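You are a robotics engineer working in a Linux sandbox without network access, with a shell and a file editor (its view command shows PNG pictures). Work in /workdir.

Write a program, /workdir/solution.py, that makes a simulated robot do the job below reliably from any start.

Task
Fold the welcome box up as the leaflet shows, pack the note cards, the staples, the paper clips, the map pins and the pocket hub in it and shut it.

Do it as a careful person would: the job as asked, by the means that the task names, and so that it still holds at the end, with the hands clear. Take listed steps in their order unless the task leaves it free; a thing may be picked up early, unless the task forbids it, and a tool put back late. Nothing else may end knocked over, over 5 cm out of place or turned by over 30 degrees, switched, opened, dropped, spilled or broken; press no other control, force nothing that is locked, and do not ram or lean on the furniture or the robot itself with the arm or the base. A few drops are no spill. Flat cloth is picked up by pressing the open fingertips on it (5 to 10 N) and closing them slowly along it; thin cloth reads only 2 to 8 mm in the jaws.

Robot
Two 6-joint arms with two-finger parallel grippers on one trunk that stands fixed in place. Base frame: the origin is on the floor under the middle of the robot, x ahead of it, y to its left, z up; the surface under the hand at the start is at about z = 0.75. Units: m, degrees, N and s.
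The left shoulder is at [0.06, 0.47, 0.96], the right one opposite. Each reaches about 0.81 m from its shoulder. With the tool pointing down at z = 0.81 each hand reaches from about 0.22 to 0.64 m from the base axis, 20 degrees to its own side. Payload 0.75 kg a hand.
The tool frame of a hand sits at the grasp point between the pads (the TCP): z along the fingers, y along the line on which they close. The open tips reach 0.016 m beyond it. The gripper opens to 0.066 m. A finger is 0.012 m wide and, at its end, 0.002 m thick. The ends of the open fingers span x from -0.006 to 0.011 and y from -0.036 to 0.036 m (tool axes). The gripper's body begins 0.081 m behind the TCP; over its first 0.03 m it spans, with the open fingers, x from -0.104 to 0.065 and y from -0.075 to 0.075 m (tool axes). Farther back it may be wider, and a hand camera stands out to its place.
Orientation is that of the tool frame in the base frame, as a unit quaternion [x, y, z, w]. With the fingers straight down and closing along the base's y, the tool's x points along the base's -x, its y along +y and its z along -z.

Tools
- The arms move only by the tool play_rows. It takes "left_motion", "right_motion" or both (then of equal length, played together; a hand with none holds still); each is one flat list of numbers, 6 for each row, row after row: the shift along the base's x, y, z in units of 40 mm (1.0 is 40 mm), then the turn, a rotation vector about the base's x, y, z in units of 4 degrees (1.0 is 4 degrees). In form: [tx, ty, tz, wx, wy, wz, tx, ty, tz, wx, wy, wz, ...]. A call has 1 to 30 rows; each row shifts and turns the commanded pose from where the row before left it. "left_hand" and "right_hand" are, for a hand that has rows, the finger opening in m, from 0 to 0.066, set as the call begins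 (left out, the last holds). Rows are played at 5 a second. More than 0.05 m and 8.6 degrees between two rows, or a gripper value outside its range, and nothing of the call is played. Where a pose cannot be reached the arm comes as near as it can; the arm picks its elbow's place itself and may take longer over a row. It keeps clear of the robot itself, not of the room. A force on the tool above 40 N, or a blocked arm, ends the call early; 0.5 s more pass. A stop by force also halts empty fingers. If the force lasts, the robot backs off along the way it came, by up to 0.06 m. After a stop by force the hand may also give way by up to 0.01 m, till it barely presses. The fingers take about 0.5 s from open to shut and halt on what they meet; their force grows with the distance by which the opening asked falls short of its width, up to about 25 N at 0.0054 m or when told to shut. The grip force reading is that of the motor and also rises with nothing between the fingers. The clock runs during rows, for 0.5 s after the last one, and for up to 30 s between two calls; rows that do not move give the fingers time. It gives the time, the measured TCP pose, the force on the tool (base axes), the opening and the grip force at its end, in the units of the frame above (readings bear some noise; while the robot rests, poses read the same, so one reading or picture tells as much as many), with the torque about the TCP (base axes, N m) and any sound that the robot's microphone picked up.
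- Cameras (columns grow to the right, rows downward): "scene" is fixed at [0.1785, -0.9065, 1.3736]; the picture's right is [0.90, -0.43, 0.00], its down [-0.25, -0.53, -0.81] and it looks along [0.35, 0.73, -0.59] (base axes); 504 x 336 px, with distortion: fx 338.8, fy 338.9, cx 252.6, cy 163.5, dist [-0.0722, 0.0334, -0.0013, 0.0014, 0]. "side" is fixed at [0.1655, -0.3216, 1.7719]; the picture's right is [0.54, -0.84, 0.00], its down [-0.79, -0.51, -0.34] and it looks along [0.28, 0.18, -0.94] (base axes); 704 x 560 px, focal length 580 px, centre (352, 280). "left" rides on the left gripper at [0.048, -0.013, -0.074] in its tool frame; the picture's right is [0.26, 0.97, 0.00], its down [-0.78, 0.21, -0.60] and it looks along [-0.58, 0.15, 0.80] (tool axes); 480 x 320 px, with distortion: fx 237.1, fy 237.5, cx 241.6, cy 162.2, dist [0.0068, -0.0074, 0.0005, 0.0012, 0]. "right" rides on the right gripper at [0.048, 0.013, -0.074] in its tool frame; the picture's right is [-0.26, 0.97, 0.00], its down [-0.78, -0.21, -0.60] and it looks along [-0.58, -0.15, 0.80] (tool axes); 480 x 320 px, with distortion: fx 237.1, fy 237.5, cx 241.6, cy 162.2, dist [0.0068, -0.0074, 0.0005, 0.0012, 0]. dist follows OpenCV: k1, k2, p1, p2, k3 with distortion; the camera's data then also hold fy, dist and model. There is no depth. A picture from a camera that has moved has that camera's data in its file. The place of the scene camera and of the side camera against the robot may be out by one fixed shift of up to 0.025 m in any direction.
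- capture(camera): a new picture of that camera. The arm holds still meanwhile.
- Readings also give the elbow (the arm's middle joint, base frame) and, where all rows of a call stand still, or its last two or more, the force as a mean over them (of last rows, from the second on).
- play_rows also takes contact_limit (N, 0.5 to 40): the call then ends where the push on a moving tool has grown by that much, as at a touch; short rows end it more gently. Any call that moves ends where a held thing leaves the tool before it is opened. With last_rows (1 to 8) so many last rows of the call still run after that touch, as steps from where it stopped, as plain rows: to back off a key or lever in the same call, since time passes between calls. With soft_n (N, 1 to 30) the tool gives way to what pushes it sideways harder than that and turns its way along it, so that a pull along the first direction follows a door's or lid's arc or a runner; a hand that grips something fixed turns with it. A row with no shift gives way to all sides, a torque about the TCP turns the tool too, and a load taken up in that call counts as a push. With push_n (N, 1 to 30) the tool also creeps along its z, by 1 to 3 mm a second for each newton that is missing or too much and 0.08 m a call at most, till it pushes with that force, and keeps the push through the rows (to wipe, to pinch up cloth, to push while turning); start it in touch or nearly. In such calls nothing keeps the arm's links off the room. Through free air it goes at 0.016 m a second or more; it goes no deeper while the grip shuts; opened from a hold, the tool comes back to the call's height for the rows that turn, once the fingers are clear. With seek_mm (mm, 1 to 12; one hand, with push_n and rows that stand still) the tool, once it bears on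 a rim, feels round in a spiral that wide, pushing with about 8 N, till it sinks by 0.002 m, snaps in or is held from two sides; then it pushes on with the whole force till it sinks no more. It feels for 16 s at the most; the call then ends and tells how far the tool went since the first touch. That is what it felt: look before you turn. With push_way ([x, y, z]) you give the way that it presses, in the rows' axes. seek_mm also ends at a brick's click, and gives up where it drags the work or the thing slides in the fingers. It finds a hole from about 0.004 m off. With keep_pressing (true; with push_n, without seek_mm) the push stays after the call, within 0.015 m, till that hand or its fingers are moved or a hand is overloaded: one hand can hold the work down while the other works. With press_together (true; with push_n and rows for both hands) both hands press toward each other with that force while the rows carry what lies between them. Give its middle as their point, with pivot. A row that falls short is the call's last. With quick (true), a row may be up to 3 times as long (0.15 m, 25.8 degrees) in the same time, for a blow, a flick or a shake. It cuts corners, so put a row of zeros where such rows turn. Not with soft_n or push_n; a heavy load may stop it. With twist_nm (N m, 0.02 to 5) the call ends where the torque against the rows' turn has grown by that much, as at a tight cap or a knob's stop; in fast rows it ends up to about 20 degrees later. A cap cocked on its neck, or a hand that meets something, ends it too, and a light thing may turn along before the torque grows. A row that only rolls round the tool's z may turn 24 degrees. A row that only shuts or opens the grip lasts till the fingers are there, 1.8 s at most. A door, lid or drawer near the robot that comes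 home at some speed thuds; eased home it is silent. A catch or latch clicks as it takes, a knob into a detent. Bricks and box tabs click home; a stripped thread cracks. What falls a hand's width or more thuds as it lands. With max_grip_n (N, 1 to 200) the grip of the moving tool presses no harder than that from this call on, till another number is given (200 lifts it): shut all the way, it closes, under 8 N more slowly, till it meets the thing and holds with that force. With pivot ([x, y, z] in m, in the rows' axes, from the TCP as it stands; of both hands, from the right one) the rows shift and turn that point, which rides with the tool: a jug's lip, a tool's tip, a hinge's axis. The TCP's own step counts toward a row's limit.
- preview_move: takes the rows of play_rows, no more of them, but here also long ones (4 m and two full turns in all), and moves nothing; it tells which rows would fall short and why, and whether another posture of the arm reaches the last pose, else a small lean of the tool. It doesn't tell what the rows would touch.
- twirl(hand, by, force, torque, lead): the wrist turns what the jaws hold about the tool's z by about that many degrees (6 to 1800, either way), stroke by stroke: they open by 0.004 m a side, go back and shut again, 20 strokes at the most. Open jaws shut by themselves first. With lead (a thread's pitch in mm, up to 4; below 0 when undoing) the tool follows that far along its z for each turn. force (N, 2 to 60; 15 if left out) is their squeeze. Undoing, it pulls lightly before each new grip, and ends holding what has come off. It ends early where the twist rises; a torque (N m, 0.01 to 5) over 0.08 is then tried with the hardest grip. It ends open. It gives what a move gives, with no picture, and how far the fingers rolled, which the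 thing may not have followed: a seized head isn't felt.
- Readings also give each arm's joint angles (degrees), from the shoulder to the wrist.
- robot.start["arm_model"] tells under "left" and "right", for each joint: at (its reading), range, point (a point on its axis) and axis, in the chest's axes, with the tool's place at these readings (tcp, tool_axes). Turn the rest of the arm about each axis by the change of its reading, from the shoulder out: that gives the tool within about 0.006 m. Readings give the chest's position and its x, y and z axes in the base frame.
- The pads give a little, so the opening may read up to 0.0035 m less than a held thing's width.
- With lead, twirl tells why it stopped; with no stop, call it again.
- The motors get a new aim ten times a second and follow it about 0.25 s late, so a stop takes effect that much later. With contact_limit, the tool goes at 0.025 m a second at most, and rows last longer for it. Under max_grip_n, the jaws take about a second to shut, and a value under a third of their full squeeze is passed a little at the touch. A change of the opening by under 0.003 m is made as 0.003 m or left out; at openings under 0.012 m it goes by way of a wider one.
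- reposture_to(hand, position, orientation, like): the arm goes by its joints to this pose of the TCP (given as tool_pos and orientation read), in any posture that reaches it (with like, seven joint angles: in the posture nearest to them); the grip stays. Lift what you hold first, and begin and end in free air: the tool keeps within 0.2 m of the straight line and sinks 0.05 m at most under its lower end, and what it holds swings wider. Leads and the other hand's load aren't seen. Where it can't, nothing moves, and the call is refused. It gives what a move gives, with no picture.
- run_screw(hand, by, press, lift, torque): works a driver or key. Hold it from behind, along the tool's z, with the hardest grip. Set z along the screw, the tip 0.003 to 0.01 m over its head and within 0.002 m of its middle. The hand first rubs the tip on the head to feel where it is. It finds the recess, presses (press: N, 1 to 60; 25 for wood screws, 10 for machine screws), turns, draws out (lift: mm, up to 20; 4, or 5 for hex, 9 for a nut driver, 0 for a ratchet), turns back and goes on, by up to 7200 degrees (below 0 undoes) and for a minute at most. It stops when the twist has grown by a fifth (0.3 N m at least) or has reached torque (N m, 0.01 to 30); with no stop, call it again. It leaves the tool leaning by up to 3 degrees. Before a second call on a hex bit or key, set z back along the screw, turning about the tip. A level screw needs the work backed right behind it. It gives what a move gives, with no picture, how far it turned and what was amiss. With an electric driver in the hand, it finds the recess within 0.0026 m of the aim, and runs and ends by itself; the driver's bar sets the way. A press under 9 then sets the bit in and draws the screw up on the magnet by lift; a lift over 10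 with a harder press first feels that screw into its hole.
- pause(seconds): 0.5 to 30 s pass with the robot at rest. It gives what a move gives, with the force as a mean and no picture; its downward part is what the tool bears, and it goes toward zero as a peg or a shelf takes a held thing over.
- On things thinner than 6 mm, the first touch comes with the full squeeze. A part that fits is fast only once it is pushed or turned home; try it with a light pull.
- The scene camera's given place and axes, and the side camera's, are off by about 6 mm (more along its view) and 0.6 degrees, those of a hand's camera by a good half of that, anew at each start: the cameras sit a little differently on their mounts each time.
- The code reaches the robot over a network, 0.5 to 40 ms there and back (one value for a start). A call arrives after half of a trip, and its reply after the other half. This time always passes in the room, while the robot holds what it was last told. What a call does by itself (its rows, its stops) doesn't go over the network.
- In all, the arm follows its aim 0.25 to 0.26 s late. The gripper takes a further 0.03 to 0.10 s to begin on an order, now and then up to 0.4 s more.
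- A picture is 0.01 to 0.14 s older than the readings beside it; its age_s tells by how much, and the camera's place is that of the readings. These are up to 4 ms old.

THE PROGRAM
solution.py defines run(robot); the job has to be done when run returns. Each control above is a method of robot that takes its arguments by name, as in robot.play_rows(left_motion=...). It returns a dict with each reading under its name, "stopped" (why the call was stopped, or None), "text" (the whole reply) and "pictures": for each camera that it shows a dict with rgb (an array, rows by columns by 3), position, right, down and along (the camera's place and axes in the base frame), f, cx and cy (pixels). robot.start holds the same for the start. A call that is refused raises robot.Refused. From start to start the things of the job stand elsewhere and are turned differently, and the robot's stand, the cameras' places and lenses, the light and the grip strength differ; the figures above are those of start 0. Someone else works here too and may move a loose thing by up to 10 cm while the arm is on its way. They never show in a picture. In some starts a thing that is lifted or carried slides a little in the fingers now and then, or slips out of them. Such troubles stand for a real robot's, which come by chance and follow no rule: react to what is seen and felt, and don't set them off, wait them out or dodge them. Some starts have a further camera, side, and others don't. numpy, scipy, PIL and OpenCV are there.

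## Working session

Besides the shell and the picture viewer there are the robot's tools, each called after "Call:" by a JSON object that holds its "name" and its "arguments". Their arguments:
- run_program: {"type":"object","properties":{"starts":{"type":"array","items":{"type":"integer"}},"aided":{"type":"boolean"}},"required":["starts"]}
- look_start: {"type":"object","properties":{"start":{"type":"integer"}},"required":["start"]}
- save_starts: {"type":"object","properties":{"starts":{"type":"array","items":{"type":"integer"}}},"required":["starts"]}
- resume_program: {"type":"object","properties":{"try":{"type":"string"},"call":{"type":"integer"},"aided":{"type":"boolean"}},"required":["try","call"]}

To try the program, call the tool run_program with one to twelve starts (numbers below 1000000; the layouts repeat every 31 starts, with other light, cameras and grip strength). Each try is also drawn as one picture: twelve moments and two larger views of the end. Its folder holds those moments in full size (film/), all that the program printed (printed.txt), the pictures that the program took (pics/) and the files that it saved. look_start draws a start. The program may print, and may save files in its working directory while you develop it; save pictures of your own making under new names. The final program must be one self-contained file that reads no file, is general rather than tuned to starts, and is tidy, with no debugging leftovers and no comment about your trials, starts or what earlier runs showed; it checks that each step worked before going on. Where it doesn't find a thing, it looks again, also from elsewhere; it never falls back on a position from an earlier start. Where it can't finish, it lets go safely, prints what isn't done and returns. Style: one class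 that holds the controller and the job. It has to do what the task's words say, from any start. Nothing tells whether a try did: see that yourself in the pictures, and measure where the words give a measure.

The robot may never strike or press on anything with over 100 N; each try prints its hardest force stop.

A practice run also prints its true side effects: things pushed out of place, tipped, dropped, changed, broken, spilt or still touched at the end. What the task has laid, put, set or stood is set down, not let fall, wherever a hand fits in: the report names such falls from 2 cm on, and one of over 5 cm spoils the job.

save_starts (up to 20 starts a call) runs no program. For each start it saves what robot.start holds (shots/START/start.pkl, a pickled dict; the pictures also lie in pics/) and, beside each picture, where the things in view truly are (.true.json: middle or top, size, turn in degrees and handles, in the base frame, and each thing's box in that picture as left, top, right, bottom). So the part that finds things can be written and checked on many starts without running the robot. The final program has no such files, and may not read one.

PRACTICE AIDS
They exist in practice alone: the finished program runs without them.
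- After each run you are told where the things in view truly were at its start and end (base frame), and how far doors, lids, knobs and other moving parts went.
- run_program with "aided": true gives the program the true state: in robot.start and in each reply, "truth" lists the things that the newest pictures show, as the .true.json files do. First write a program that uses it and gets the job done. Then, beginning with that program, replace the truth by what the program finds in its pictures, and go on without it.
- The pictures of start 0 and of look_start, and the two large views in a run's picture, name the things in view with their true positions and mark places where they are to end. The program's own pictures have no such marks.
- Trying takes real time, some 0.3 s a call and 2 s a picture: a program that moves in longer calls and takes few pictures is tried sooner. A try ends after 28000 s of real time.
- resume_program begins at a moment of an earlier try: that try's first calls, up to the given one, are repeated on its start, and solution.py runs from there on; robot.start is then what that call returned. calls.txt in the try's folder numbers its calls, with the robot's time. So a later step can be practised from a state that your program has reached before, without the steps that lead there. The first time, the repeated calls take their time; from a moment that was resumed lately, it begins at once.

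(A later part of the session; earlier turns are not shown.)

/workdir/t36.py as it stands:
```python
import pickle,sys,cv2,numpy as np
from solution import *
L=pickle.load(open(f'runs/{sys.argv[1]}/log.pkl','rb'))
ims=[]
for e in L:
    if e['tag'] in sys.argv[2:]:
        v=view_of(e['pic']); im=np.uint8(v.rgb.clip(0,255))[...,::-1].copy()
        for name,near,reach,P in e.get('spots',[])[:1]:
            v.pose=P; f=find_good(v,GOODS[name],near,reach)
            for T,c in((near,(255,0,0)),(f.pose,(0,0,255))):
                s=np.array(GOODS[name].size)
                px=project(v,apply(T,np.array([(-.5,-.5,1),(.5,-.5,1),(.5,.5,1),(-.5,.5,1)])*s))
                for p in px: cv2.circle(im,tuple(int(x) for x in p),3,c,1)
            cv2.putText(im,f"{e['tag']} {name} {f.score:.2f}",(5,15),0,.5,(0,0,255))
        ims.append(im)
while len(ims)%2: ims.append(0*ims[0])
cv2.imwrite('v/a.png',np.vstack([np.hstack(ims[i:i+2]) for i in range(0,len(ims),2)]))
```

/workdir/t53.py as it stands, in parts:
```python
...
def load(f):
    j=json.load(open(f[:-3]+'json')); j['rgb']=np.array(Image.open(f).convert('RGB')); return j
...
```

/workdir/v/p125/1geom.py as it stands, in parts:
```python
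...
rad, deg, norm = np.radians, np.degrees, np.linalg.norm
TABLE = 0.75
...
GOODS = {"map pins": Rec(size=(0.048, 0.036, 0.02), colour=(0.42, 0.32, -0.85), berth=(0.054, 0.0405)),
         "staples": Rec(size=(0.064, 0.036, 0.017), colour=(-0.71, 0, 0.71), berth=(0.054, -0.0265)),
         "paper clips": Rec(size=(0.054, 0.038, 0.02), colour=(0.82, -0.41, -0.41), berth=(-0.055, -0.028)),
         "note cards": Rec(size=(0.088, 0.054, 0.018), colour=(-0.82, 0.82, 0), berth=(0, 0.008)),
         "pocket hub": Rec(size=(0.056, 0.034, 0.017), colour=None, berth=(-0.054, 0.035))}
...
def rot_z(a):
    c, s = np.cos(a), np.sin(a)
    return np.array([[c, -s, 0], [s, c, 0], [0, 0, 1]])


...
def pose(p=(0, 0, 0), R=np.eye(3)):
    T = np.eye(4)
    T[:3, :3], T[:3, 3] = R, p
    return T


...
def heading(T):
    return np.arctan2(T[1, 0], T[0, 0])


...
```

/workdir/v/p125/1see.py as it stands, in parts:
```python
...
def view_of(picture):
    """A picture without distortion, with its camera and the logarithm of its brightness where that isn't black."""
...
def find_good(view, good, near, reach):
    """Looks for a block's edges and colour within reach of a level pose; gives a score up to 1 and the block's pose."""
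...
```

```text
truly, at the start (base frame, m): welcome box middle [0.368, -0.076, 0.751], turned -174.0 degrees; note cards middle [0.414, 0.18, 0.763], turned -162.0 degrees; welcome box inside top [0.369, -0.078, 0.753], turned -174.0 degrees; staples middle [0.42, 0.27, 0.762], turned -77.0 degrees; paper clips middle [0.357, 0.251, 0.764], turned -72.0 degrees; map pins middle [0.399, 0.365, 0.764], turned -79.0 degrees; pocket hub middle [0.334, 0.346, 0.762], turned -73.0 degrees; welcome box front wall middle [0.356, 0.029, 0.751], turned to -0.0 degrees (shut 90.0, open 0.0); welcome box wall top middle [0.353, 0.056, 0.751], turned to -0.0 degrees (shut 90.0, open 0.0); welcome box inner wall middle [0.35, 0.083, 0.751], turned to 0.0 degrees (shut 90.0, open 0.0); welcome box right front ear middle [0.231, 0.016, 0.751], turned to -0.0 degrees (shut 90.0, open 0.0); welcome box left front ear middle [0.481, 0.045, 0.751], turned to -0.0 degrees (shut 90.0, open 0.0); welcome box right side middle [0.244, -0.09, 0.751], turned to 0.0 degrees (shut 90.0, open 0.0); welcome box left side middle [0.493, -0.062, 0.751], turned to 0.0 degrees (shut 90.0, open 0.0); goods tray middle [0.39, 0.275, 0.754], turned -165.0 degrees; welcome box back wall middle [0.38, -0.181, 0.751], turned to -0.0 degrees (shut 90.0, open 0.0)
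truly, at the end (base frame, m): welcome box middle [0.363, -0.002, 0.751], turned 180.0 degrees; note cards middle [0.359, -0.014, 0.762], turned -91.0 degrees; welcome box inside top [0.363, -0.004, 0.753], turned 180.0 degrees; staples middle [0.307, 0.028, 0.761], turned -91.0 degrees; paper clips middle [0.414, 0.025, 0.763], turned 88.0 degrees; map pins middle [0.309, -0.041, 0.763], turned -90.0 degrees; pocket hub middle [0.418, -0.043, 0.761], turned -91.0 degrees; goods tray middle [0.389, 0.274, 0.754], turned -165.0 degrees; welcome box wall top middle [0.364, 0.076, 0.799], turned to 93.7 degrees (shut 90.0, open 0.0); welcome box back wall middle [0.362, -0.085, 0.776], turned to 87.2 degrees (shut 90.0, open 0.0); welcome box front wall middle [0.364, 0.079, 0.776], turned to 89.4 degrees (shut 90.0, open 0.0); welcome box right back ear middle [0.289, -0.08, 0.775], turned to 90.3 degrees (shut 90.0, open 0.0); welcome box right front ear middle [0.292, 0.077, 0.775], turned to 89.6 degrees (shut 90.0, open 0.0); welcome box lid flap middle [0.364, 0.068, 0.786], turned to 88.6 degrees (shut 90.0, open 0.0); welcome box inner wall middle [0.364, 0.072, 0.775], turned to 85.4 degrees (shut 90.0, open 0.0); welcome box left back ear middle [0.436, -0.082, 0.775], turned to 89.5 degrees (shut 90.0, open 0.0)
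truly, parts that move: welcome box front wall turns from 90 (shut) to 0 (open) degrees: -0 at the start, -2.7 to 90.9 on the way, 89.4 at the end; welcome box wall top turns from 90 (shut) to 0 (open) degrees: -0 at the start, -0 to 98.8 on the way, 93.7 at the end; welcome box inner wall turns from 90 (shut) to 0 (open) degrees: 0 at the start, -0.8 to 110.5 on the way, 85.4 at the end; welcome box right front ear turns from 90 (shut) to 0 (open) degrees: -0 at the start, -62.3 to 147.8 on the way, 89.6 at the end; welcome box left front ear turns from 90 (shut) to 0 (open) degrees: -0 at the start, -43.8 to 150.1 on the way, 89.6 at the end; welcome box right side turns from 90 (shut) to 0 (open) degrees: 0 at the start, 0 to 155.3 on the way, 91.6 at the end; welcome box left side turns from 90 (shut) to 0 (open) degrees: 0 at the start, 0 to 150.4 on the way, 90.9 at the end; welcome box back wall turns from 90 (shut) to 0 (open) degrees: -0 at the start, -1.1 to 90.6 on the way, 87.2 at the end

start 306: the program ran to its end; ended at 2014 s after 994 calls; force stops 0; side effects: none; picture: runs/128_start306/film.png
truly, at the start (base frame, m): welcome box middle [0.397, -0.236, 0.751], turned -168.0 degrees; note cards middle [0.43, 0.074, 0.763], turned -171.0 degrees; welcome box inside top [0.397, -0.237, 0.753], turned -168.0 degrees; staples middle [0.449, 0.163, 0.762], turned -86.0 degrees; paper clips middle [0.384, 0.154, 0.764], turned -81.0 degrees; map pins middle [0.443, 0.26, 0.764], turned -88.0 degrees; pocket hub middle [0.376, 0.251, 0.762], turned -82.0 degrees; welcome box inner wall middle [0.364, -0.079, 0.751], turned to 0.0 degrees (shut 90.0, open 0.0); welcome box wall top middle [0.369, -0.106, 0.751], turned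 to -0.0 degrees (shut 90.0, open 0.0); welcome box front wall middle [0.375, -0.132, 0.751], turned to -0.0 degrees (shut 90.0, open 0.0); welcome box right front ear middle [0.252, -0.157, 0.751], turned to -0.0 degrees (shut 90.0, open 0.0); welcome box left front ear middle [0.497, -0.105, 0.751], turned to -0.0 degrees (shut 90.0, open 0.0); goods tray middle [0.42, 0.172, 0.754], turned -174.0 degrees; welcome box right side middle [0.274, -0.262, 0.751], turned to 0.0 degrees (shut 90.0, open 0.0); welcome box left side middle [0.52, -0.21, 0.751], turned to 0.0 degrees (shut 90.0, open 0.0); welcome box back wall middle [0.419, -0.339, 0.751], turned to -0.0 degrees (shut 90.0, open 0.0)
truly, at the end (base frame, m): welcome box middle [0.353, -0.074, 0.751], turned 175.0 degrees; note cards middle [0.349, -0.082, 0.762], turned 85.0 degrees; staples middle [0.3, -0.045, 0.761], turned -96.0 degrees; paper clips middle [0.409, -0.058, 0.763], turned -94.0 degrees; map pins middle [0.296, -0.111, 0.763], turned -93.0 degrees; pocket hub middle [0.405, -0.118, 0.761], turned -94.0 degrees; welcome box back wall middle [0.346, -0.156, 0.776], turned to 87.3 degrees (shut 90.0, open 0.0); goods tray middle [0.42, 0.18, 0.754], turned -176.0 degrees; welcome box left back ear middle [0.42, -0.158, 0.775], turned to 90.3 degrees (shut 90.0, open 0.0); welcome box right back ear middle [0.273, -0.145, 0.775], turned to 90.7 degrees (shut 90.0, open 0.0); welcome box lid middle [0.353, -0.081, 0.802], turned to 91.1 degrees (shut 90.0, open 0.0); welcome box left lid wing middle [0.447, -0.086, 0.783], turned to 96.8 degrees (shut 90.0, open 0.0); welcome box right lid wing middle [0.258, -0.069, 0.783], turned to 95.9 degrees (shut 90.0, open 0.0); welcome box left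 side middle [0.454, -0.083, 0.776], turned to 91.5 degrees (shut 90.0, open 0.0); welcome box right side middle [0.253, -0.065, 0.776], turned to 91.6 degrees (shut 90.0, open 0.0)
truly, parts that move: welcome box inner wall turns from 90 (shut) to 0 (open) degrees: 0 at the start, -1 to 109.5 on the way, 87.1 at the end; welcome box wall top turns from 90 (shut) to 0 (open) degrees: -0 at the start, -0.1 to 99 on the way, 92 at the end; welcome box front wall turns from 90 (shut) to 0 (open) degrees: -0 at the start, -3.3 to 90.9 on the way, 89.4 at the end; welcome box right front ear turns from 90 (shut) to 0 (open) degrees: -0 at the start, -67.8 to 147.6 on the way, 89.6 at the end; welcome box left front ear turns from 90 (shut) to 0 (open) degrees: -0 at the start, -64 to 145.8 on the way, 89.6 at the end; welcome box right side turns from 90 (shut) to 0 (open) degrees: 0 at the start, 0 to 157.3 on the way, 91.6 at the end; welcome box left side turns from 90 (shut) to 0 (open) degrees: 0 at the start, 0 to 155.6 on the way, 91.5 at the end; welcome box back wall turns from 90 (shut) to 0 (open) degrees: -0 at the start, -1 to 90.6 on the way, 87.3 at the end

start 307: the program ran to its end; ended at 2037 s after 998 calls; force stops 0; side effects: none; picture: runs/128_start307/film.png
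truly, at the start (base frame, m): welcome box middle [0.367, -0.155, 0.751], turned -177.0 degrees; note cards middle [0.34, 0.145, 0.763], turned 82.0 degrees; welcome box inside top [0.367, -0.157, 0.753], turned -177.0 degrees; staples middle [0.419, 0.102, 0.762], turned 167.0 degrees; paper clips middle [0.429, 0.167, 0.764], turned 172.0 degrees; map pins middle [0.514, 0.08, 0.764], turned 165.0 degrees; pocket hub middle [0.524, 0.148, 0.762], turned 171.0 degrees; goods tray middle [0.436, 0.127, 0.754], turned 79.0 degrees; welcome box inner wall middle [0.359, 0.004, 0.751], turned to -0.0 degrees (shut 90.0, open 0.0); welcome box wall top middle [0.361, -0.022, 0.751], turned to -0.0 degrees (shut 90.0, open 0.0); welcome box front wall middle [0.362, -0.05, 0.751], turned to -0.0 degrees (shut 90.0, open 0.0); welcome box left front ear middle [0.487, -0.042, 0.751], turned to -0.0 degrees (shut 90.0, open 0.0); welcome box right side middle [0.241, -0.161, 0.751], turned to 0.0 degrees (shut 90.0, open 0.0); welcome box right front ear middle [0.236, -0.054, 0.751], turned to -0.0 degrees (shut 90.0, open 0.0); welcome box back wall middle [0.372, -0.261, 0.751], turned to -0.0 degrees (shut 90.0, open 0.0); welcome box right back ear middle [0.246, -0.266, 0.751], turned to 0.0 degrees (shut 90.0, open 0.0)
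truly, at the end (base frame, m): welcome box middle [0.345, -0.072, 0.751], turned -172.0 degrees; note cards middle [0.342, -0.084, 0.762], turned 96.0 degrees; staples middle [0.285, -0.054, 0.761], turned 94.0 degrees; paper clips middle [0.395, -0.034, 0.763], turned -82.0 degrees; map pins middle [0.298, -0.123, 0.763], turned 98.0 degrees; pocket hub middle [0.402, -0.102, 0.761], turned 97.0 degrees; welcome box right back ear middle [0.283, -0.16, 0.775], turned to 90.3 degrees (shut 90.0, open 0.0); welcome box back wall middle [0.356, -0.154, 0.776], turned to 87.3 degrees (shut 90.0, open 0.0); welcome box left back ear middle [0.429, -0.139, 0.775], turned to 90.3 degrees (shut 90.0, open 0.0); welcome box lid middle [0.346, -0.079, 0.802], turned to 90.7 degrees (shut 90.0, open 0.0); goods tray middle [0.436, 0.128, 0.754], turned 79.0 degrees; welcome box right lid wing middle [0.251, -0.089, 0.784], turned to 96.4 degrees (shut 90.0, open 0.0); welcome box right side middle [0.245, -0.086, 0.776], turned to 91.6 degrees (shut 90.0, open 0.0); welcome box left lid wing middle [0.439, -0.062, 0.784], turned to 96.6 degrees (shut 90.0, open 0.0); welcome box left side middle [0.445, -0.058, 0.776], turned to 91.6 degrees (shut 90.0, open 0.0)
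truly, parts that move: welcome box inner wall turns from 90 (shut) to 0 (open) degrees: -0 at the start, -0 to 110.6 on the way, 89.6 at the end; welcome box wall top turns from 90 (shut) to 0 (open) degrees: -0 at the start, -0.1 to 98.5 on the way, 89.6 at the end; welcome box front wall turns from 90 (shut) to 0 (open) degrees: -0 at the start, -3.9 to 90.7 on the way, 89.4 at the end; welcome box left front ear turns from 90 (shut) to 0 (open) degrees: -0 at the start, -33.7 to 147.6 on the way, 89.6 at the end; welcome box right side turns from 90 (shut) to 0 (open) degrees: 0 at the start, 0 to 157.6 on the way, 91.6 at the end; welcome box right front ear turns from 90 (shut) to 0 (open) degrees: -0 at the start, -68.5 to 147.4 on the way, 89.6 at the end; welcome box back wall turns from 90 (shut) to 0 (open) degrees: -0 at the start, -0.8 to 90.6 on the way, 87.3 at the end; welcome box right back ear turns from 90 (shut) to 0 (open) degrees: 0 at the start, -68.5 to 154 on the way, 90.3 at the end
```

```bash
cd /workdir && ./oo | cut -c1-1300
```

```text
== 128_start250 rs:18,47,70,88 ls:27,49,69,91 lbe:92 rbe:92 lfe:87 rfe:85 wt:9,18 [clicks 2] llw:20,49,73,95 rlw:3,39,67,94 lf:43,50,61 (791 bw+18) [lid 94 0.99 0.31] [END @ 0.34 -0.102 178 rs=92 rbe=90 bw=88 rlw=96 l=93 llw=95 lbe=91 ls=92 clicks 2] [real 2086 cpu 119 sim 1946.5 calls 962] unsure 1
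== 128_start254 ls:20,39,65,82,89 rs:4,28,60,75,91 lbe:93 rbe:92 lfe:86 rfe:86 wt:15 [clicks 2] llw:15,43,70,95 rlw:39,68,96 lf:17,49,52 [863  map pins moved pack/pack/carry] [955  pocket hub can't be found pack/pack/seek] [981  pocket hub can't be found pack/pack/seek] [1005  pocket hub can't be found pack/pack/seek] [1029  pocket hub can't be found pack/pack/seek] [1029 NOT DONE the pocket hub can't be found persist/pack/pack/seek] [END @ 0.426 -0.005 188 fw=89 wt=91 bw=39 lf=55 rlw=96 llw=96 rbe=90 clicks 2] [real 2128 cpu 144 sim 2028.3 calls 1033] unsure 1
== 128_start279 ls:13,38,66,88 rs:0,0,0,26,48,69,88 lbe:91 rbe:91 lfe:85 rfe:86 wt:9 (483 wt+6 iw-9) wt:22 (506 wt+9 iw-10) (516 wt+9 iw-10) [clicks 2] llw:13,45,72,97 rlw:5,41,71,97 lf:10,39,55 [lid 92 0.99 0.3] [END @ 0.369 -0.058 188 rs=92 bw=88 rbe=90 llw=97 l=93 lbe=90 rlw=97 clicks 2] [real 2187 cpu 135 sim 2070.6 calls 1045] unsure 5
== 128_start281 rs:0,0,3,28,56,76,89 ls:15,39,64,81,87 lbe:92 rbe:92 lfe:86 rfe:86 wt:15 [clicks 2] llw:4,32,66,96 rlw:13,45,71,96 lf:1,21,57 [lid 93 0.99 0.31] [END @ 0.337 -0.113 182 rs=91 rbe=90 bw=87 ls=92 rlw=96 l=92 llw=95 lbe=90 clicks 2] [real 2345 cpu 134 sim 2163.2 calls 1064] unsure 0
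== 128_start284 ls:29,54,77,82,95 (169 ls-6) rs:21,55,75,83,95 lbe:92 rbe:92 lfe:85 rfe:87 wt:15 [clicks 2] (551 llw-16) llw:20,58,96 rlw:43,71,95 lf:14,41,55 [lid 93 0.99 0.31] [END @ 0.329 -0.082 180 ls=92 bw=87 lbe=90 l=93 llw=96 rlw=96 rbe=90 clicks 2] [real 2149 cpu 117 sim 1990.4 calls 968] unsure 2
== 128_start285 ls:17,56,77,91 rs:2,6,28,57,77,92 lbe:93 rbe:91 lfe:86 rfe:86 (433 -3.9,-3.7mm) wt:14 [clicks 2] llw:33,66,98 rlw:3 (655 rlw+16) rlw:3 (674 rlw+17) rlw:3 (693 rlw+17) rlw:3,34,66,95 lf:2,41,56 [lid 93 0.98 0.3] [END @ 0.393 -0.007 176 fw=89 wt=93 rfe=90 iw=86 lfe=90 bw=87 lf=87 rbe=90 clicks 2] [real 2142 cpu 119 sim 2021.0 calls 1010] unsure 2
== 128_start286 ls:27,56,78,90 rs:4,29,56,81,90 lbe:93 rbe:93 lfe:87 rfe:86 wt:16 [clicks 2] [498 STOP row 10 (right hand): 44 N] llw:19,49,72,97 rlw:34,62,96 lf:43,58 [lid 92 0.98 0.31] [END @ 0.361 -0.065 188 rs=92 wt=90 bw=87 rlw=97 l=92 llw=96 lbe=91 clicks 2] [real 2015 cpu 106 sim 1928.3 calls 932] unsure 2
== 128_start287 rs:7,33,61,78,90 ls:11,31,52,71,89 lbe:92 rbe:92 lfe:86 rfe:85 wt:7,31 [clicks 2] llw:8,35,68,95 rlw:1,2,1,1,1,6,34,62,96 (958 lf+6) lf:16,56 [1102  left arm can't follow its path pack/pack/carry/move] (1124 1.0,-5.2mm) [lid 91 0.99 0.41] [END @ 0.35 -0.205 345 rs=91 fw=89 wt=90 iw=89 rlw=95 l=92 lf=87 llw=95 lfe=90 clicks 2] [real 3120 cpu 494 sim 2672.2 calls 1253] unsure 5
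== 128_start301 ls:19,36,64,90 rs:26,52,72,92 lbe:93 rbe:92 lfe:86 rfe:86 wt:16 [clicks 2] llw:20,49,72,98 rlw:19,45,72,97 (729 lf-31) lf:-1,43,47,47,72 [942  note cards moved pack/pack/carry] [lid 92 0.99 0.3] [END @ 0.391 -0.075 176 rs=92 rbe=90 bw=88 rlw=98 l=93 llw=98 lbe=90 ls=91 clicks 2] [real 2316 cpu 153 sim 2157.5 calls 1048] unsure 4
== 128_start303 ls:13,38,63,89 rs:2,3,31,61,75 [305 STOP row 1 (right hand): 40 N] rs:87 lbe:93 rbe:92 lfe:87 rfe:85 wt:16 [clicks 2] llw:17,51,76,97 rlw:36,66,94 (747 -2.2,-5.2mm) lf:4,40,58 [864  staples slipped pack/pack/carry] [lid 88 0.98 0.31] [END @ 0.363 -0.002 180 fw=89 wt=94 iw=85 rfe=90 bw=87 lf=89 rbe=90 lbe=90 clicks 2] [real 2083 cpu 117 sim 1993.7 calls 990] unsure 1
== 128_start306 ls:9 (127 -3.0,-4.6mm) ls:28,52,78,89 rs:28,59,79,92 lbe:92 rbe:94 lfe:85 rfe:86 wt:0,15 [clicks 2] (571 -3.2,-4.0mm) llw:41,70,97 rlw:3,3,26,59,95 lf:13,39,58 [lid 93 0.99 0.31] [END @ 0.353 -0.074 175 rs=92 ls=92 bw=87 rlw=96 rbe=91 l=91 llw=97 lbe=90 clicks 2] [real 2123 cpu 121 sim 2013.9 calls 994] unsure 1
== 128_start307 ls:1,6,30,61,83,88 rs:13,34,62,79,93 lbe:93 rbe:92 lfe:86 (390 rfe+9) rfe:87 wt:16 [clicks 2] llw:13 (603 llw-12) llw:35,68,97 rlw:24,53,96 lf:16,50 [lid 90 0.99 0.3] [END @ 0.345 -0.072 188 rs=92 bw=87 rbe=90 ls=92 l=91 rlw=96 llw=97 lbe=90 clicks 2] [real 2139 cpu 118 sim 2036.6 calls 998] unsure 2
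```

```bash
cd /workdir; sed -n '/MARK raising the back/,$p' runs/128_start254/out.txt | head -48 | cut -c1-150; for a in "250 79[01]|78[5-9]" "285 65[0-5]|63[0-9]" "301 72[0-9]" "284 5[45][0-9]" "307 60[0-3]|38[5-9]|390"; do set -- $a; echo $1; grep -E "^($2) (look|face)" runs/128_start$1/out.txt | cut -c1-150; done; python3 - <<'E'
import pickle
last=None
for e in pickle.load(open('runs/128_start254/log.pkl','rb')):
    if int(e['tag'])>830 and 'pocket hub' in e['fresh']:
        t=[(k[-4:],e['truth'][k]['centre'],e['truth'][k]['yaw'],e['truth'][k]['tilt']) for k in('pocket hub','map pins')]
        if t!=last: print(e['tag'],t)
        last=t
E
```

```text
MARK raising the back wall 854 t 1736.5
856 spot mp 0.77 -3.1 -5.4 0.4 
858 spot mp 0.88 -1.4 3.4 0.4 
carry left -4 [29.  0.]
863 spot mp 0.40 False 
863 TROUBLE the map pins moved pack/pack/carry
868 look r  52 0.79 err 0.6 3.0 0.0 lf-3 rs-3 @ 0.427 -0.006 188 
870 spot mp 0.85 -0.2 2.3 -0.6 
872 spot mp 0.88 -2.3 1.5 0.4 
carry left -5 [29.  0.]
876 spot mp 0.85 -2.1 2.5 -0.6 
887 look l  46 0.73 err 0.8 1.3 0.2 rfe-4 lfe-4 @ 0.424 -0.005 188 
887 spot mp 0.80 0.5 1.9 0.1 in [56. 40. 13.] 90 t0
MARK packing the map pins 887 t 1805.3
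889 spot s 0.73 -2.7 3.5 0.4 
carry left -2 [0. 0.]
891 spot s 0.84 -2.0 1.5 0.4 
902 look l  67 0.74 err 0.5 0.2 0.1 lf-3 rfe-4 lfe-4 @ 0.424 -0.005 188 
902 spot s 0.75 -0.0 0.6 0.3 in [ 53. -26.  11.] 90 t0
MARK packing the staples 902 t 1829.7
904 spot pc 0.79 -2.2 3.4 0.4 
carry left -5 [-18.   0.]
907 spot pc 0.83 -1.2 1.5 0.4 
918 look l  33 0.77 err -1.1 1.8 0.1 rfe-4 lfe-4 @ 0.426 -0.005 188 
918 spot pc 0.60 -1.0 1.7 -1.7 in [-55. -30.  13.] 90 t0
MARK packing the paper clips 918 t 1857.5
920 spot nc 0.78 -2.5 4.0 0.4 
carry left -4 [18. -0.]
922 spot nc 0.81 -1.7 1.9 -0.6 
933 look l  35 0.72 err -0.7 2.1 0.0 rfe-4 lfe-4 @ 0.426 -0.005 188 
933 spot nc 0.64 -1.1 2.7 1.0 in [ 1.  4. 12.] 90 t0
MARK packing the note cards 933 t 1882.4
935 spot ph 0.51 False 
937 spot ph 0.49 False 
939 spot ph 0.46 False 
941 spot ph 0.39 False 
943 spot ph 0.52 40.3 -285.7 -88.8 
945 spot ph 0.47 False 
947 spot ph 0.50 False 
949 spot ph 0.57 False 
951 spot ph 0.48 False 
953 spot ph 0.51 False 
955 spot ph 0.46 False 
955 TROUBLE the pocket hub can't be found pack/pack/seek
957 look r  49 0.73 err -0.3 2.7 0.2 lf-3 rfe-4 @ 0.426 -0.005 188 
959 spot ph 0.48 False 
961 spot ph 0.41 False 
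963 spot ph 0.48 False 
250
791 look r vague 51 0.79 err -1.0 -0.2 0.1 wt-3 iw+4 bw+18 rs-3 rfe-5 @ 0.352 -0.134 178  bw=12 l=-1
285
635 face r vague 64 0.80 err -1.6 0.8 -0.2 rs-3 rlw+15 @ 0.439 -0.051 177 
637 look l  70 0.76 err -3.3 -3.2 -0.6 wt-4 iw+5 rs-3 rfe-3 rlw+3 @ 0.439 -0.051 177 
655 look r vague 69 0.84 err -1.5 0.4 -0.1 wt-4 iw+5 rs-3 rfe-3 rlw+16 @ 0.441 -0.052 177 
301
727 face r vague 50 0.78 err -0.5 -0.1 0.2 lf-25 rs-3 lbe+3 @ 0.56 -0.119 167  lf=30
729 look l vague 64 0.84 err -0.3 0.8 -0.3 iw+3 lf-31 rs-3 @ 0.56 -0.119 167 
284
546 face r vague 56 0.80 err -0.1 0.2 -0.0 wt-3 iw+4 ls-3 llw-21 @ 0.389 -0.106 153  llw=36
549 look l UNSUREvague 48 0.88 err -0.8 1.8 0.3 wt-3 iw+4 rfe-3 lfe-4 @ 0.389 -0.106 153 
551 look l vague 57 0.79 err -1.6 1.9 0.6 wt-3 iw+4 rfe-3 lfe-4 llw-16 @ 0.389 -0.106 153 
307
388 look r  75 0.88 err 0.3 -0.3 -0.1 rs-3 @ 0.358 -0.215 182  lfe=87
390 look r vague 99 0.90 err -0.3 -0.7 -0.0 rs-3 rfe+9 @ 0.358 -0.215 182 
601 face r vague 43 0.69 err -1.2 -0.2 -0.2 rs-3 rfe-3 @ 0.398 -0.108 148  llw=47
603 look l vague 65 0.81 err -0.9 -0.2 -0.2 rs-3 rfe-3 llw-12 @ 0.398 -0.108 148 
835 [(' hub', [0.377, 0.356, 0.762], -93.0, 0), ('pins', [0.445, 0.352, 0.764], -99.0, 0)]
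863 [(' hub', [0.377, 0.356, 0.762], -93.0, 0), ('pins', [0.424, 0.375, 0.764], -99.0, 0)]
887 [(' hub', [0.385, 0.356, 0.771], -79.0, 90), ('pins', [0.375, -0.053, 0.763], -82.0, 0)]
918 [(' hub', [0.385, 0.356, 0.771], -79.0, 90), ('pins', [0.376, -0.053, 0.763], -82.0, 0)]
```

```bash
cd /workdir && grep -n "def outside" -A5 p/1geom.py; grep -n "GOODS" p/[2-8]*.py | cut -c1-140; cat > t60.py <<'E'
from lib import *
L=pickle.load(open('runs/128_start254/log.pkl','rb'))
for e in L:
    if 934<int(e['tag'])<956 and e.get('spots'):
        name,near,reach,P=e['spots'][-1]; v=view_of(e['pic']); v.pose=P
        g=Rec(**vars(GOODS[name])); l,w,h=g.size; g.size=l,h,w; near=pose((*near[:2,3],TABLE+.004),rot_z(heading(near)))
        f=find_good(v,g,near,reach); print(e['tag'],name,near[:2,3],round(float(f.score),2),f.pose[:2,3],round(deg(heading(f.pose))))
E
python3 t60.py; python3 t36.py 128_start254 876 935
```

```text
131:def outside(points, low, high):
132-    """How far points lie outside a box with these corners; below zero inside it."""
133-    over = np.maximum(np.asarray(low) - points, points - np.asarray(high))
134-    return norm(np.maximum(over, 0), axis=-1) + np.minimum(over.max(-1), 0)
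135-
136-
p/7pack.py:14:        found = find_good(view, GOODS[name], self.resting(near), reach)
p/7pack.py:16:        if found.score > (0.42 if reach < 0.01 or self.in_box(found.pose) else 0.53 if GOODS[name].colour else 0.61):
p/7pack.py:23:        for other in GOODS.keys() - self.goods.keys() - {name}:
p/7pack.py:53:        return self.grips(T, (0, 180), 18 if GOODS[name].berth[1] < 0 else 42)
p/7pack.py:56:        return [self.place @ pose((*GOODS[name].berth, BOARD), rot_z(turn)) for turn in rad([90, -90])]
p/7pack.py:75:        hand, width = way.hand, np.abs(way.grip[:2, 1]) @ GOODS[name].size[:2]
p/7pack.py:113:        corners = np.array(list(product((-0.5, 0.5), (-0.5, 0.5), [0]))) * GOODS[name].size
p/7pack.py:127:        way = spots and self.carry_way(name, self.grips(self.goods[name], range(0, 360, 90 if GOODS[name].size[0] < 0.06 else
p/8run.py:45:        steps |= {f"packing the {name}": partial(self.persist, partial(self.pack, name), "back wall", "lid") for name in GOODS}Traceback (most recent call last):
  File "/workdir/t60.py", line 7, in <module>
    f=find_good(v,g,near,reach); print(e['tag'],name,near[:2,3],round(float(f.score),2),f.pose[:2,3],round(deg(heading(f.pose))))
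  File "<string>", line 236, in find_good
  File "<string>", line 236, in <genexpr>
  File "<string>", line 222, in best_shift
  File "<string>", line 217, in edges
cv2.error: OpenCV(4.12.0) /io/opencv/modules/imgproc/src/filter.dispatch.cpp:145: error: (-215:Assertion failed) 0 <= anchor.x && anchor.x < ksize.width && 0 <= anchor.y && anchor.y < ksize.height in function 'init'
```

View /workdir/v/a.png

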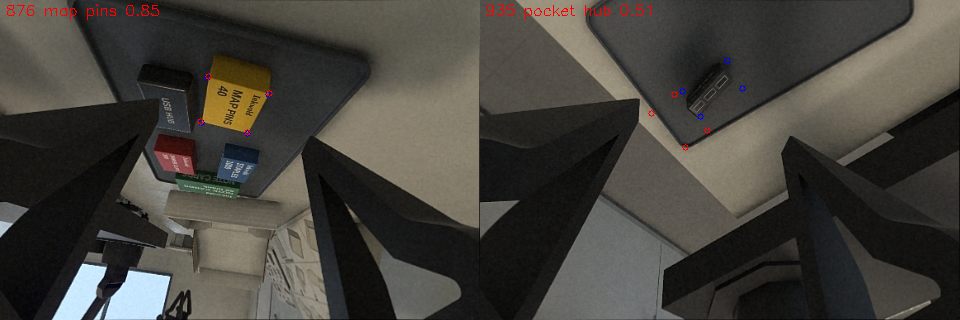

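```bash
cd /workdir && cat p/7pack.py
```

```text
    # ------------------------------------------------------------------ the goods

    def in_box(self, T):
        return outside(apply(inverse(self.place), T[:3, 3]), (-0.1, -0.075, -1), (0.1, 0.08, 1)) < 0

    def resting(self, T):
        """The level pose under this one, on the box's floor, the tray or the table."""
        on_tray = outside(apply(inverse(self.tray), T[:3, 3])[:2], -TRAY[:2], TRAY[:2]) < 0
        return pose((*T[:2, 3], TABLE + (BOARD if self.in_box(T) else 0.004 * on_tray)), rot_z(heading(T)))

    def spot(self, view, name, near, reach):
        """Where one of the goods shows in a picture, or None."""
        found = find_good(view, GOODS[name], self.resting(near), reach)
        self.score = found.score
        if found.score > (0.42 if reach < 0.01 or self.in_box(found.pose) else 0.53 if GOODS[name].colour else 0.61):
            self.goods[name] = self.resting(found.pose)
            return self.goods[name]

    def glance(self, name, near, distance, reach):
        """Looks at a place for one of the goods, and notes the others whose places aren't known yet."""
        view = self.peer(nearer_hand(self.tray), near[:3, 3], distance, near[:3, 3])
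        for other in GOODS.keys() - self.goods.keys() - {name}:
            self.spot(view, other, near, reach)
        return self.spot(view, name, near, reach)

    def seek(self, name):
        """Looks where one of the goods was, on the tray, in the box and between, till a view aimed at it shows it."""
        ends = [self.tray @ pose((0, y, 0)) for y in (0.08, -0.08)]
        for distance, reach in ((0.28, 0.13), (0.38, 0.22)):
            for near in (self.goods.get(name, self.tray), *ends, self.place, blend(self.tray, self.place, 0.5)):
                with suppress(Trouble):
                    found = self.glance(name, near, distance, reach)
                    if found is not None and norm(found[:2, 3] - near[:2, 3]) > 0.04:
                        found = self.glance(name, found, 0.28, 0.13)
                    if found is not None:
                        return
        raise Trouble(f"the {name} can't be found")

    @staticmethod
    def grips(T, turns, most):
        """The grips on one of the goods at a pose, in its own frame, that a hand reaches with ease."""
        grips = []
        for hand, turn, tilt, lean in product(SHOULDER, turns, (0, 10, -10, 18, -18, 30, -30, 42, -42), (0, 10, -10)):
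            grip = tip_at(pose(R=rot_z(rad(turn))), (-0.00022 * tilt, 0, 0.004 + 0.00008 * abs(tilt) + 0.0002 * abs(lean)),
                          rot_x(rad(lean)) @ rot_y(rad(tilt)) @ DOWN, (0.0025, 0, TIP))
            if abs(tilt) <= most and (strain := -ease(joints_for(hand, T @ grip))) < 15:
                grips.append(Rec(hand=hand, grip=grip, cost=0.6 * strain + 0.03 * abs(tilt) + 0.4 * abs(lean)))
        return grips

    def packing_grips(self, name, T):
        """The grips with which one of the goods also fits into its place in the box."""
        return self.grips(T, (0, 180), 18 if GOODS[name].berth[1] < 0 else 42)

    def berths(self, name):
        return [self.place @ pose((*GOODS[name].berth, BOARD), rot_z(turn)) for turn in rad([90, -90])]

    def carry_way(self, name, grips, goals):
        """To take one of the goods by one of these grips to one of these goals, given with their costs."""
        least = min((grip.cost for grip in grips), default=0)
        ways = [Rec(hand=grip.hand, grip=grip.grip, goal=goal, cost=grip.cost - least + cost) for grip, (cost, goal) in product(grips, goals)]
        return self.best(ways, lambda way, s, z: pose((0, 0, z)) @ blend(self.goods[name], way.goal, s) @ way.grip,
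                         [(0, 0.035), (0.25, 0.064), (0.6, 0.064), (1, 0.064), (1, 0.026), (1, 0 if self.in_box(goals[0][1]) else 0.026)], 0.022, touch=TABLE + 0.03)

    def stand_off(self, way, T):
        """The pose behind a grip from which the hand's camera sees most of the thing at this pose."""
        for aside, back in ((0.016, 0.07), (0, 0.07), (0, 0.055), (-0.01, 0.045)):
            q = joints_for(way.hand, T @ way.grip @ pose((aside, 0, -back)))
            if joint_room(q) > 2 and self.room(way.hand, [q], WIDE) > -0.004:
                return forward(way.hand, q)
        return way.poses[0]

    def carry(self, name, way):
        """Looks at one of the goods once more from close by, takes it and sets it down."""
        hand, width = way.hand, np.abs(way.grip[:2, 1]) @ GOODS[name].size[:2]
        was = self.goods.pop(name)
        self.travel(hand, self.stand_off(way, was), opening=WIDE, max_grip_n=200)
        now = self.spot(self.snap(hand), name, was, 0.007)
        if now is None or norm(now[:3, 3] - was[:3, 3]) > 0.015 or norm(now - was) > 0.3:
            raise Trouble(f"the {name} moved")
        for aside in (0, 0.007, -0.007):  # where a finger comes down on the thing, it tries beside that
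            grip = now @ way.grip @ pose((0, aside, 0))
            self.move(hand, pose((0, 0, 0.024)) @ grip, opening=width + 0.018)
            self.true_up(hand)
            self.move(hand, grip, speed=0.04)
            if self.tool(hand)[2, 3] < grip[2, 3] + 0.008:
                break
            self.move(hand, pose((0, 0, 0.024)) @ grip)
        else:
            raise Trouble(f"a finger came down on the {name}")
        self.set_down.discard(name)
        self.stay(hand, 3, opening=0, max_grip_n=9)
        self.await_jaws(hand)
        self.note(hand, "gripped")
        for path in (way.poses[:1], way.poses[1:5], [pose((0, 0, -0.001)) @ way.goal @ way.grip]):
            if abs(self.opening(hand) - width) > 0.006:
                raise Trouble(f"the {name} slipped")
            try:
                self.move(hand, *path, speed=0.1 if len(path) > 1 else 0.04)
            except Trouble:  # what is still held goes back to where it lay
                self.travel(hand, now @ way.grip, way.poses[1][2, 3])
                raise
            self.note(hand, "carried")
            if len(path) > 1:
                self.true_up(hand)
        self.stay(hand, 2, opening=width + 0.005)
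        self.goods[name] = way.goal
        self.set_down.add(name)
        self.move(hand, way.poses[3], speed=0.06)

    def is_packed(self, name):
        """Tells whether one of the goods was set down in the box, clear of where the lid's wings and flap go."""
        corners = np.array(list(product((-0.5, 0.5), (-0.5, 0.5), [0]))) * GOODS[name].size
        corners = apply(inverse(self.place) @ self.goods[name], corners)
        return name in self.set_down and outside(corners, (-0.089, -0.067, -1), (0.089, 0.08, 1)).max() < 0

    def bring_nearer(self, name):
        """Sets one of the goods down on a free spot of the tray from where a hand gets it into the box more easily."""
        spots, costs = [], []
        for x, y, turn in product((-0.035, 0.035), np.linspace(-0.1, 0.1, 7), rad(range(0, 360, 30))):
            T = self.resting(self.tray @ pose((x, y, 0), rot_z(turn)))
            if all(norm(T[:3, 3] - there[:3, 3]) > 0.065 for other, there in self.goods.items() if other != name):
                onward = [grip.cost - 0.6 * ease(joints_for(grip.hand, berth @ grip.grip))
                          for grip, berth in product(self.packing_grips(name, T), self.berths(name))]
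                spots.append(T)
                costs.append(min(onward + [18]) + 40 * norm(T[:2, 3] - (0.3, 0)) + 12 * abs((T[:3, 3] - SHOULDER[nearer_hand(T)]) @ T[:3, 1]))
        way = spots and self.carry_way(name, self.grips(self.goods[name], range(0, 360, 90 if GOODS[name].size[0] < 0.06 else 180), 42),
                                       [(cost - min(costs), T) for cost, T in zip(costs, spots)])
        if not way:
            raise Trouble(f"the {name} can't be reached")
        self.carry(name, way)

    def packing_way(self, name):
        """To carry one of the goods to its place, with the box slid to where that is easy."""
        grips = self.packing_grips(name, self.goods[name])
        if not grips:
            raise Trouble(f"the {name} can't be gripped")
        return self.arrange(lambda: self.carry_way(name, grips, [(0, berth) for berth in self.berths(name)]))

    def pack(self, name):
        """Puts one of the goods in its place in the box."""
        self.seek(name)
        if self.is_packed(name):
            return
        try:
            way = self.packing_way(name)
        except Trouble:
            self.bring_nearer(name)
            way = self.packing_way(name)
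        self.p("carry", way.hand, round(way.score), deg(way.grip[:2, 2]).round())
        self.carry(name, way)
        if self.spot(self.look(way.hand), name, way.goal, 0.02) is None or not self.is_packed(name):
            raise Trouble(f"the {name} didn't come to lie in the box")
```

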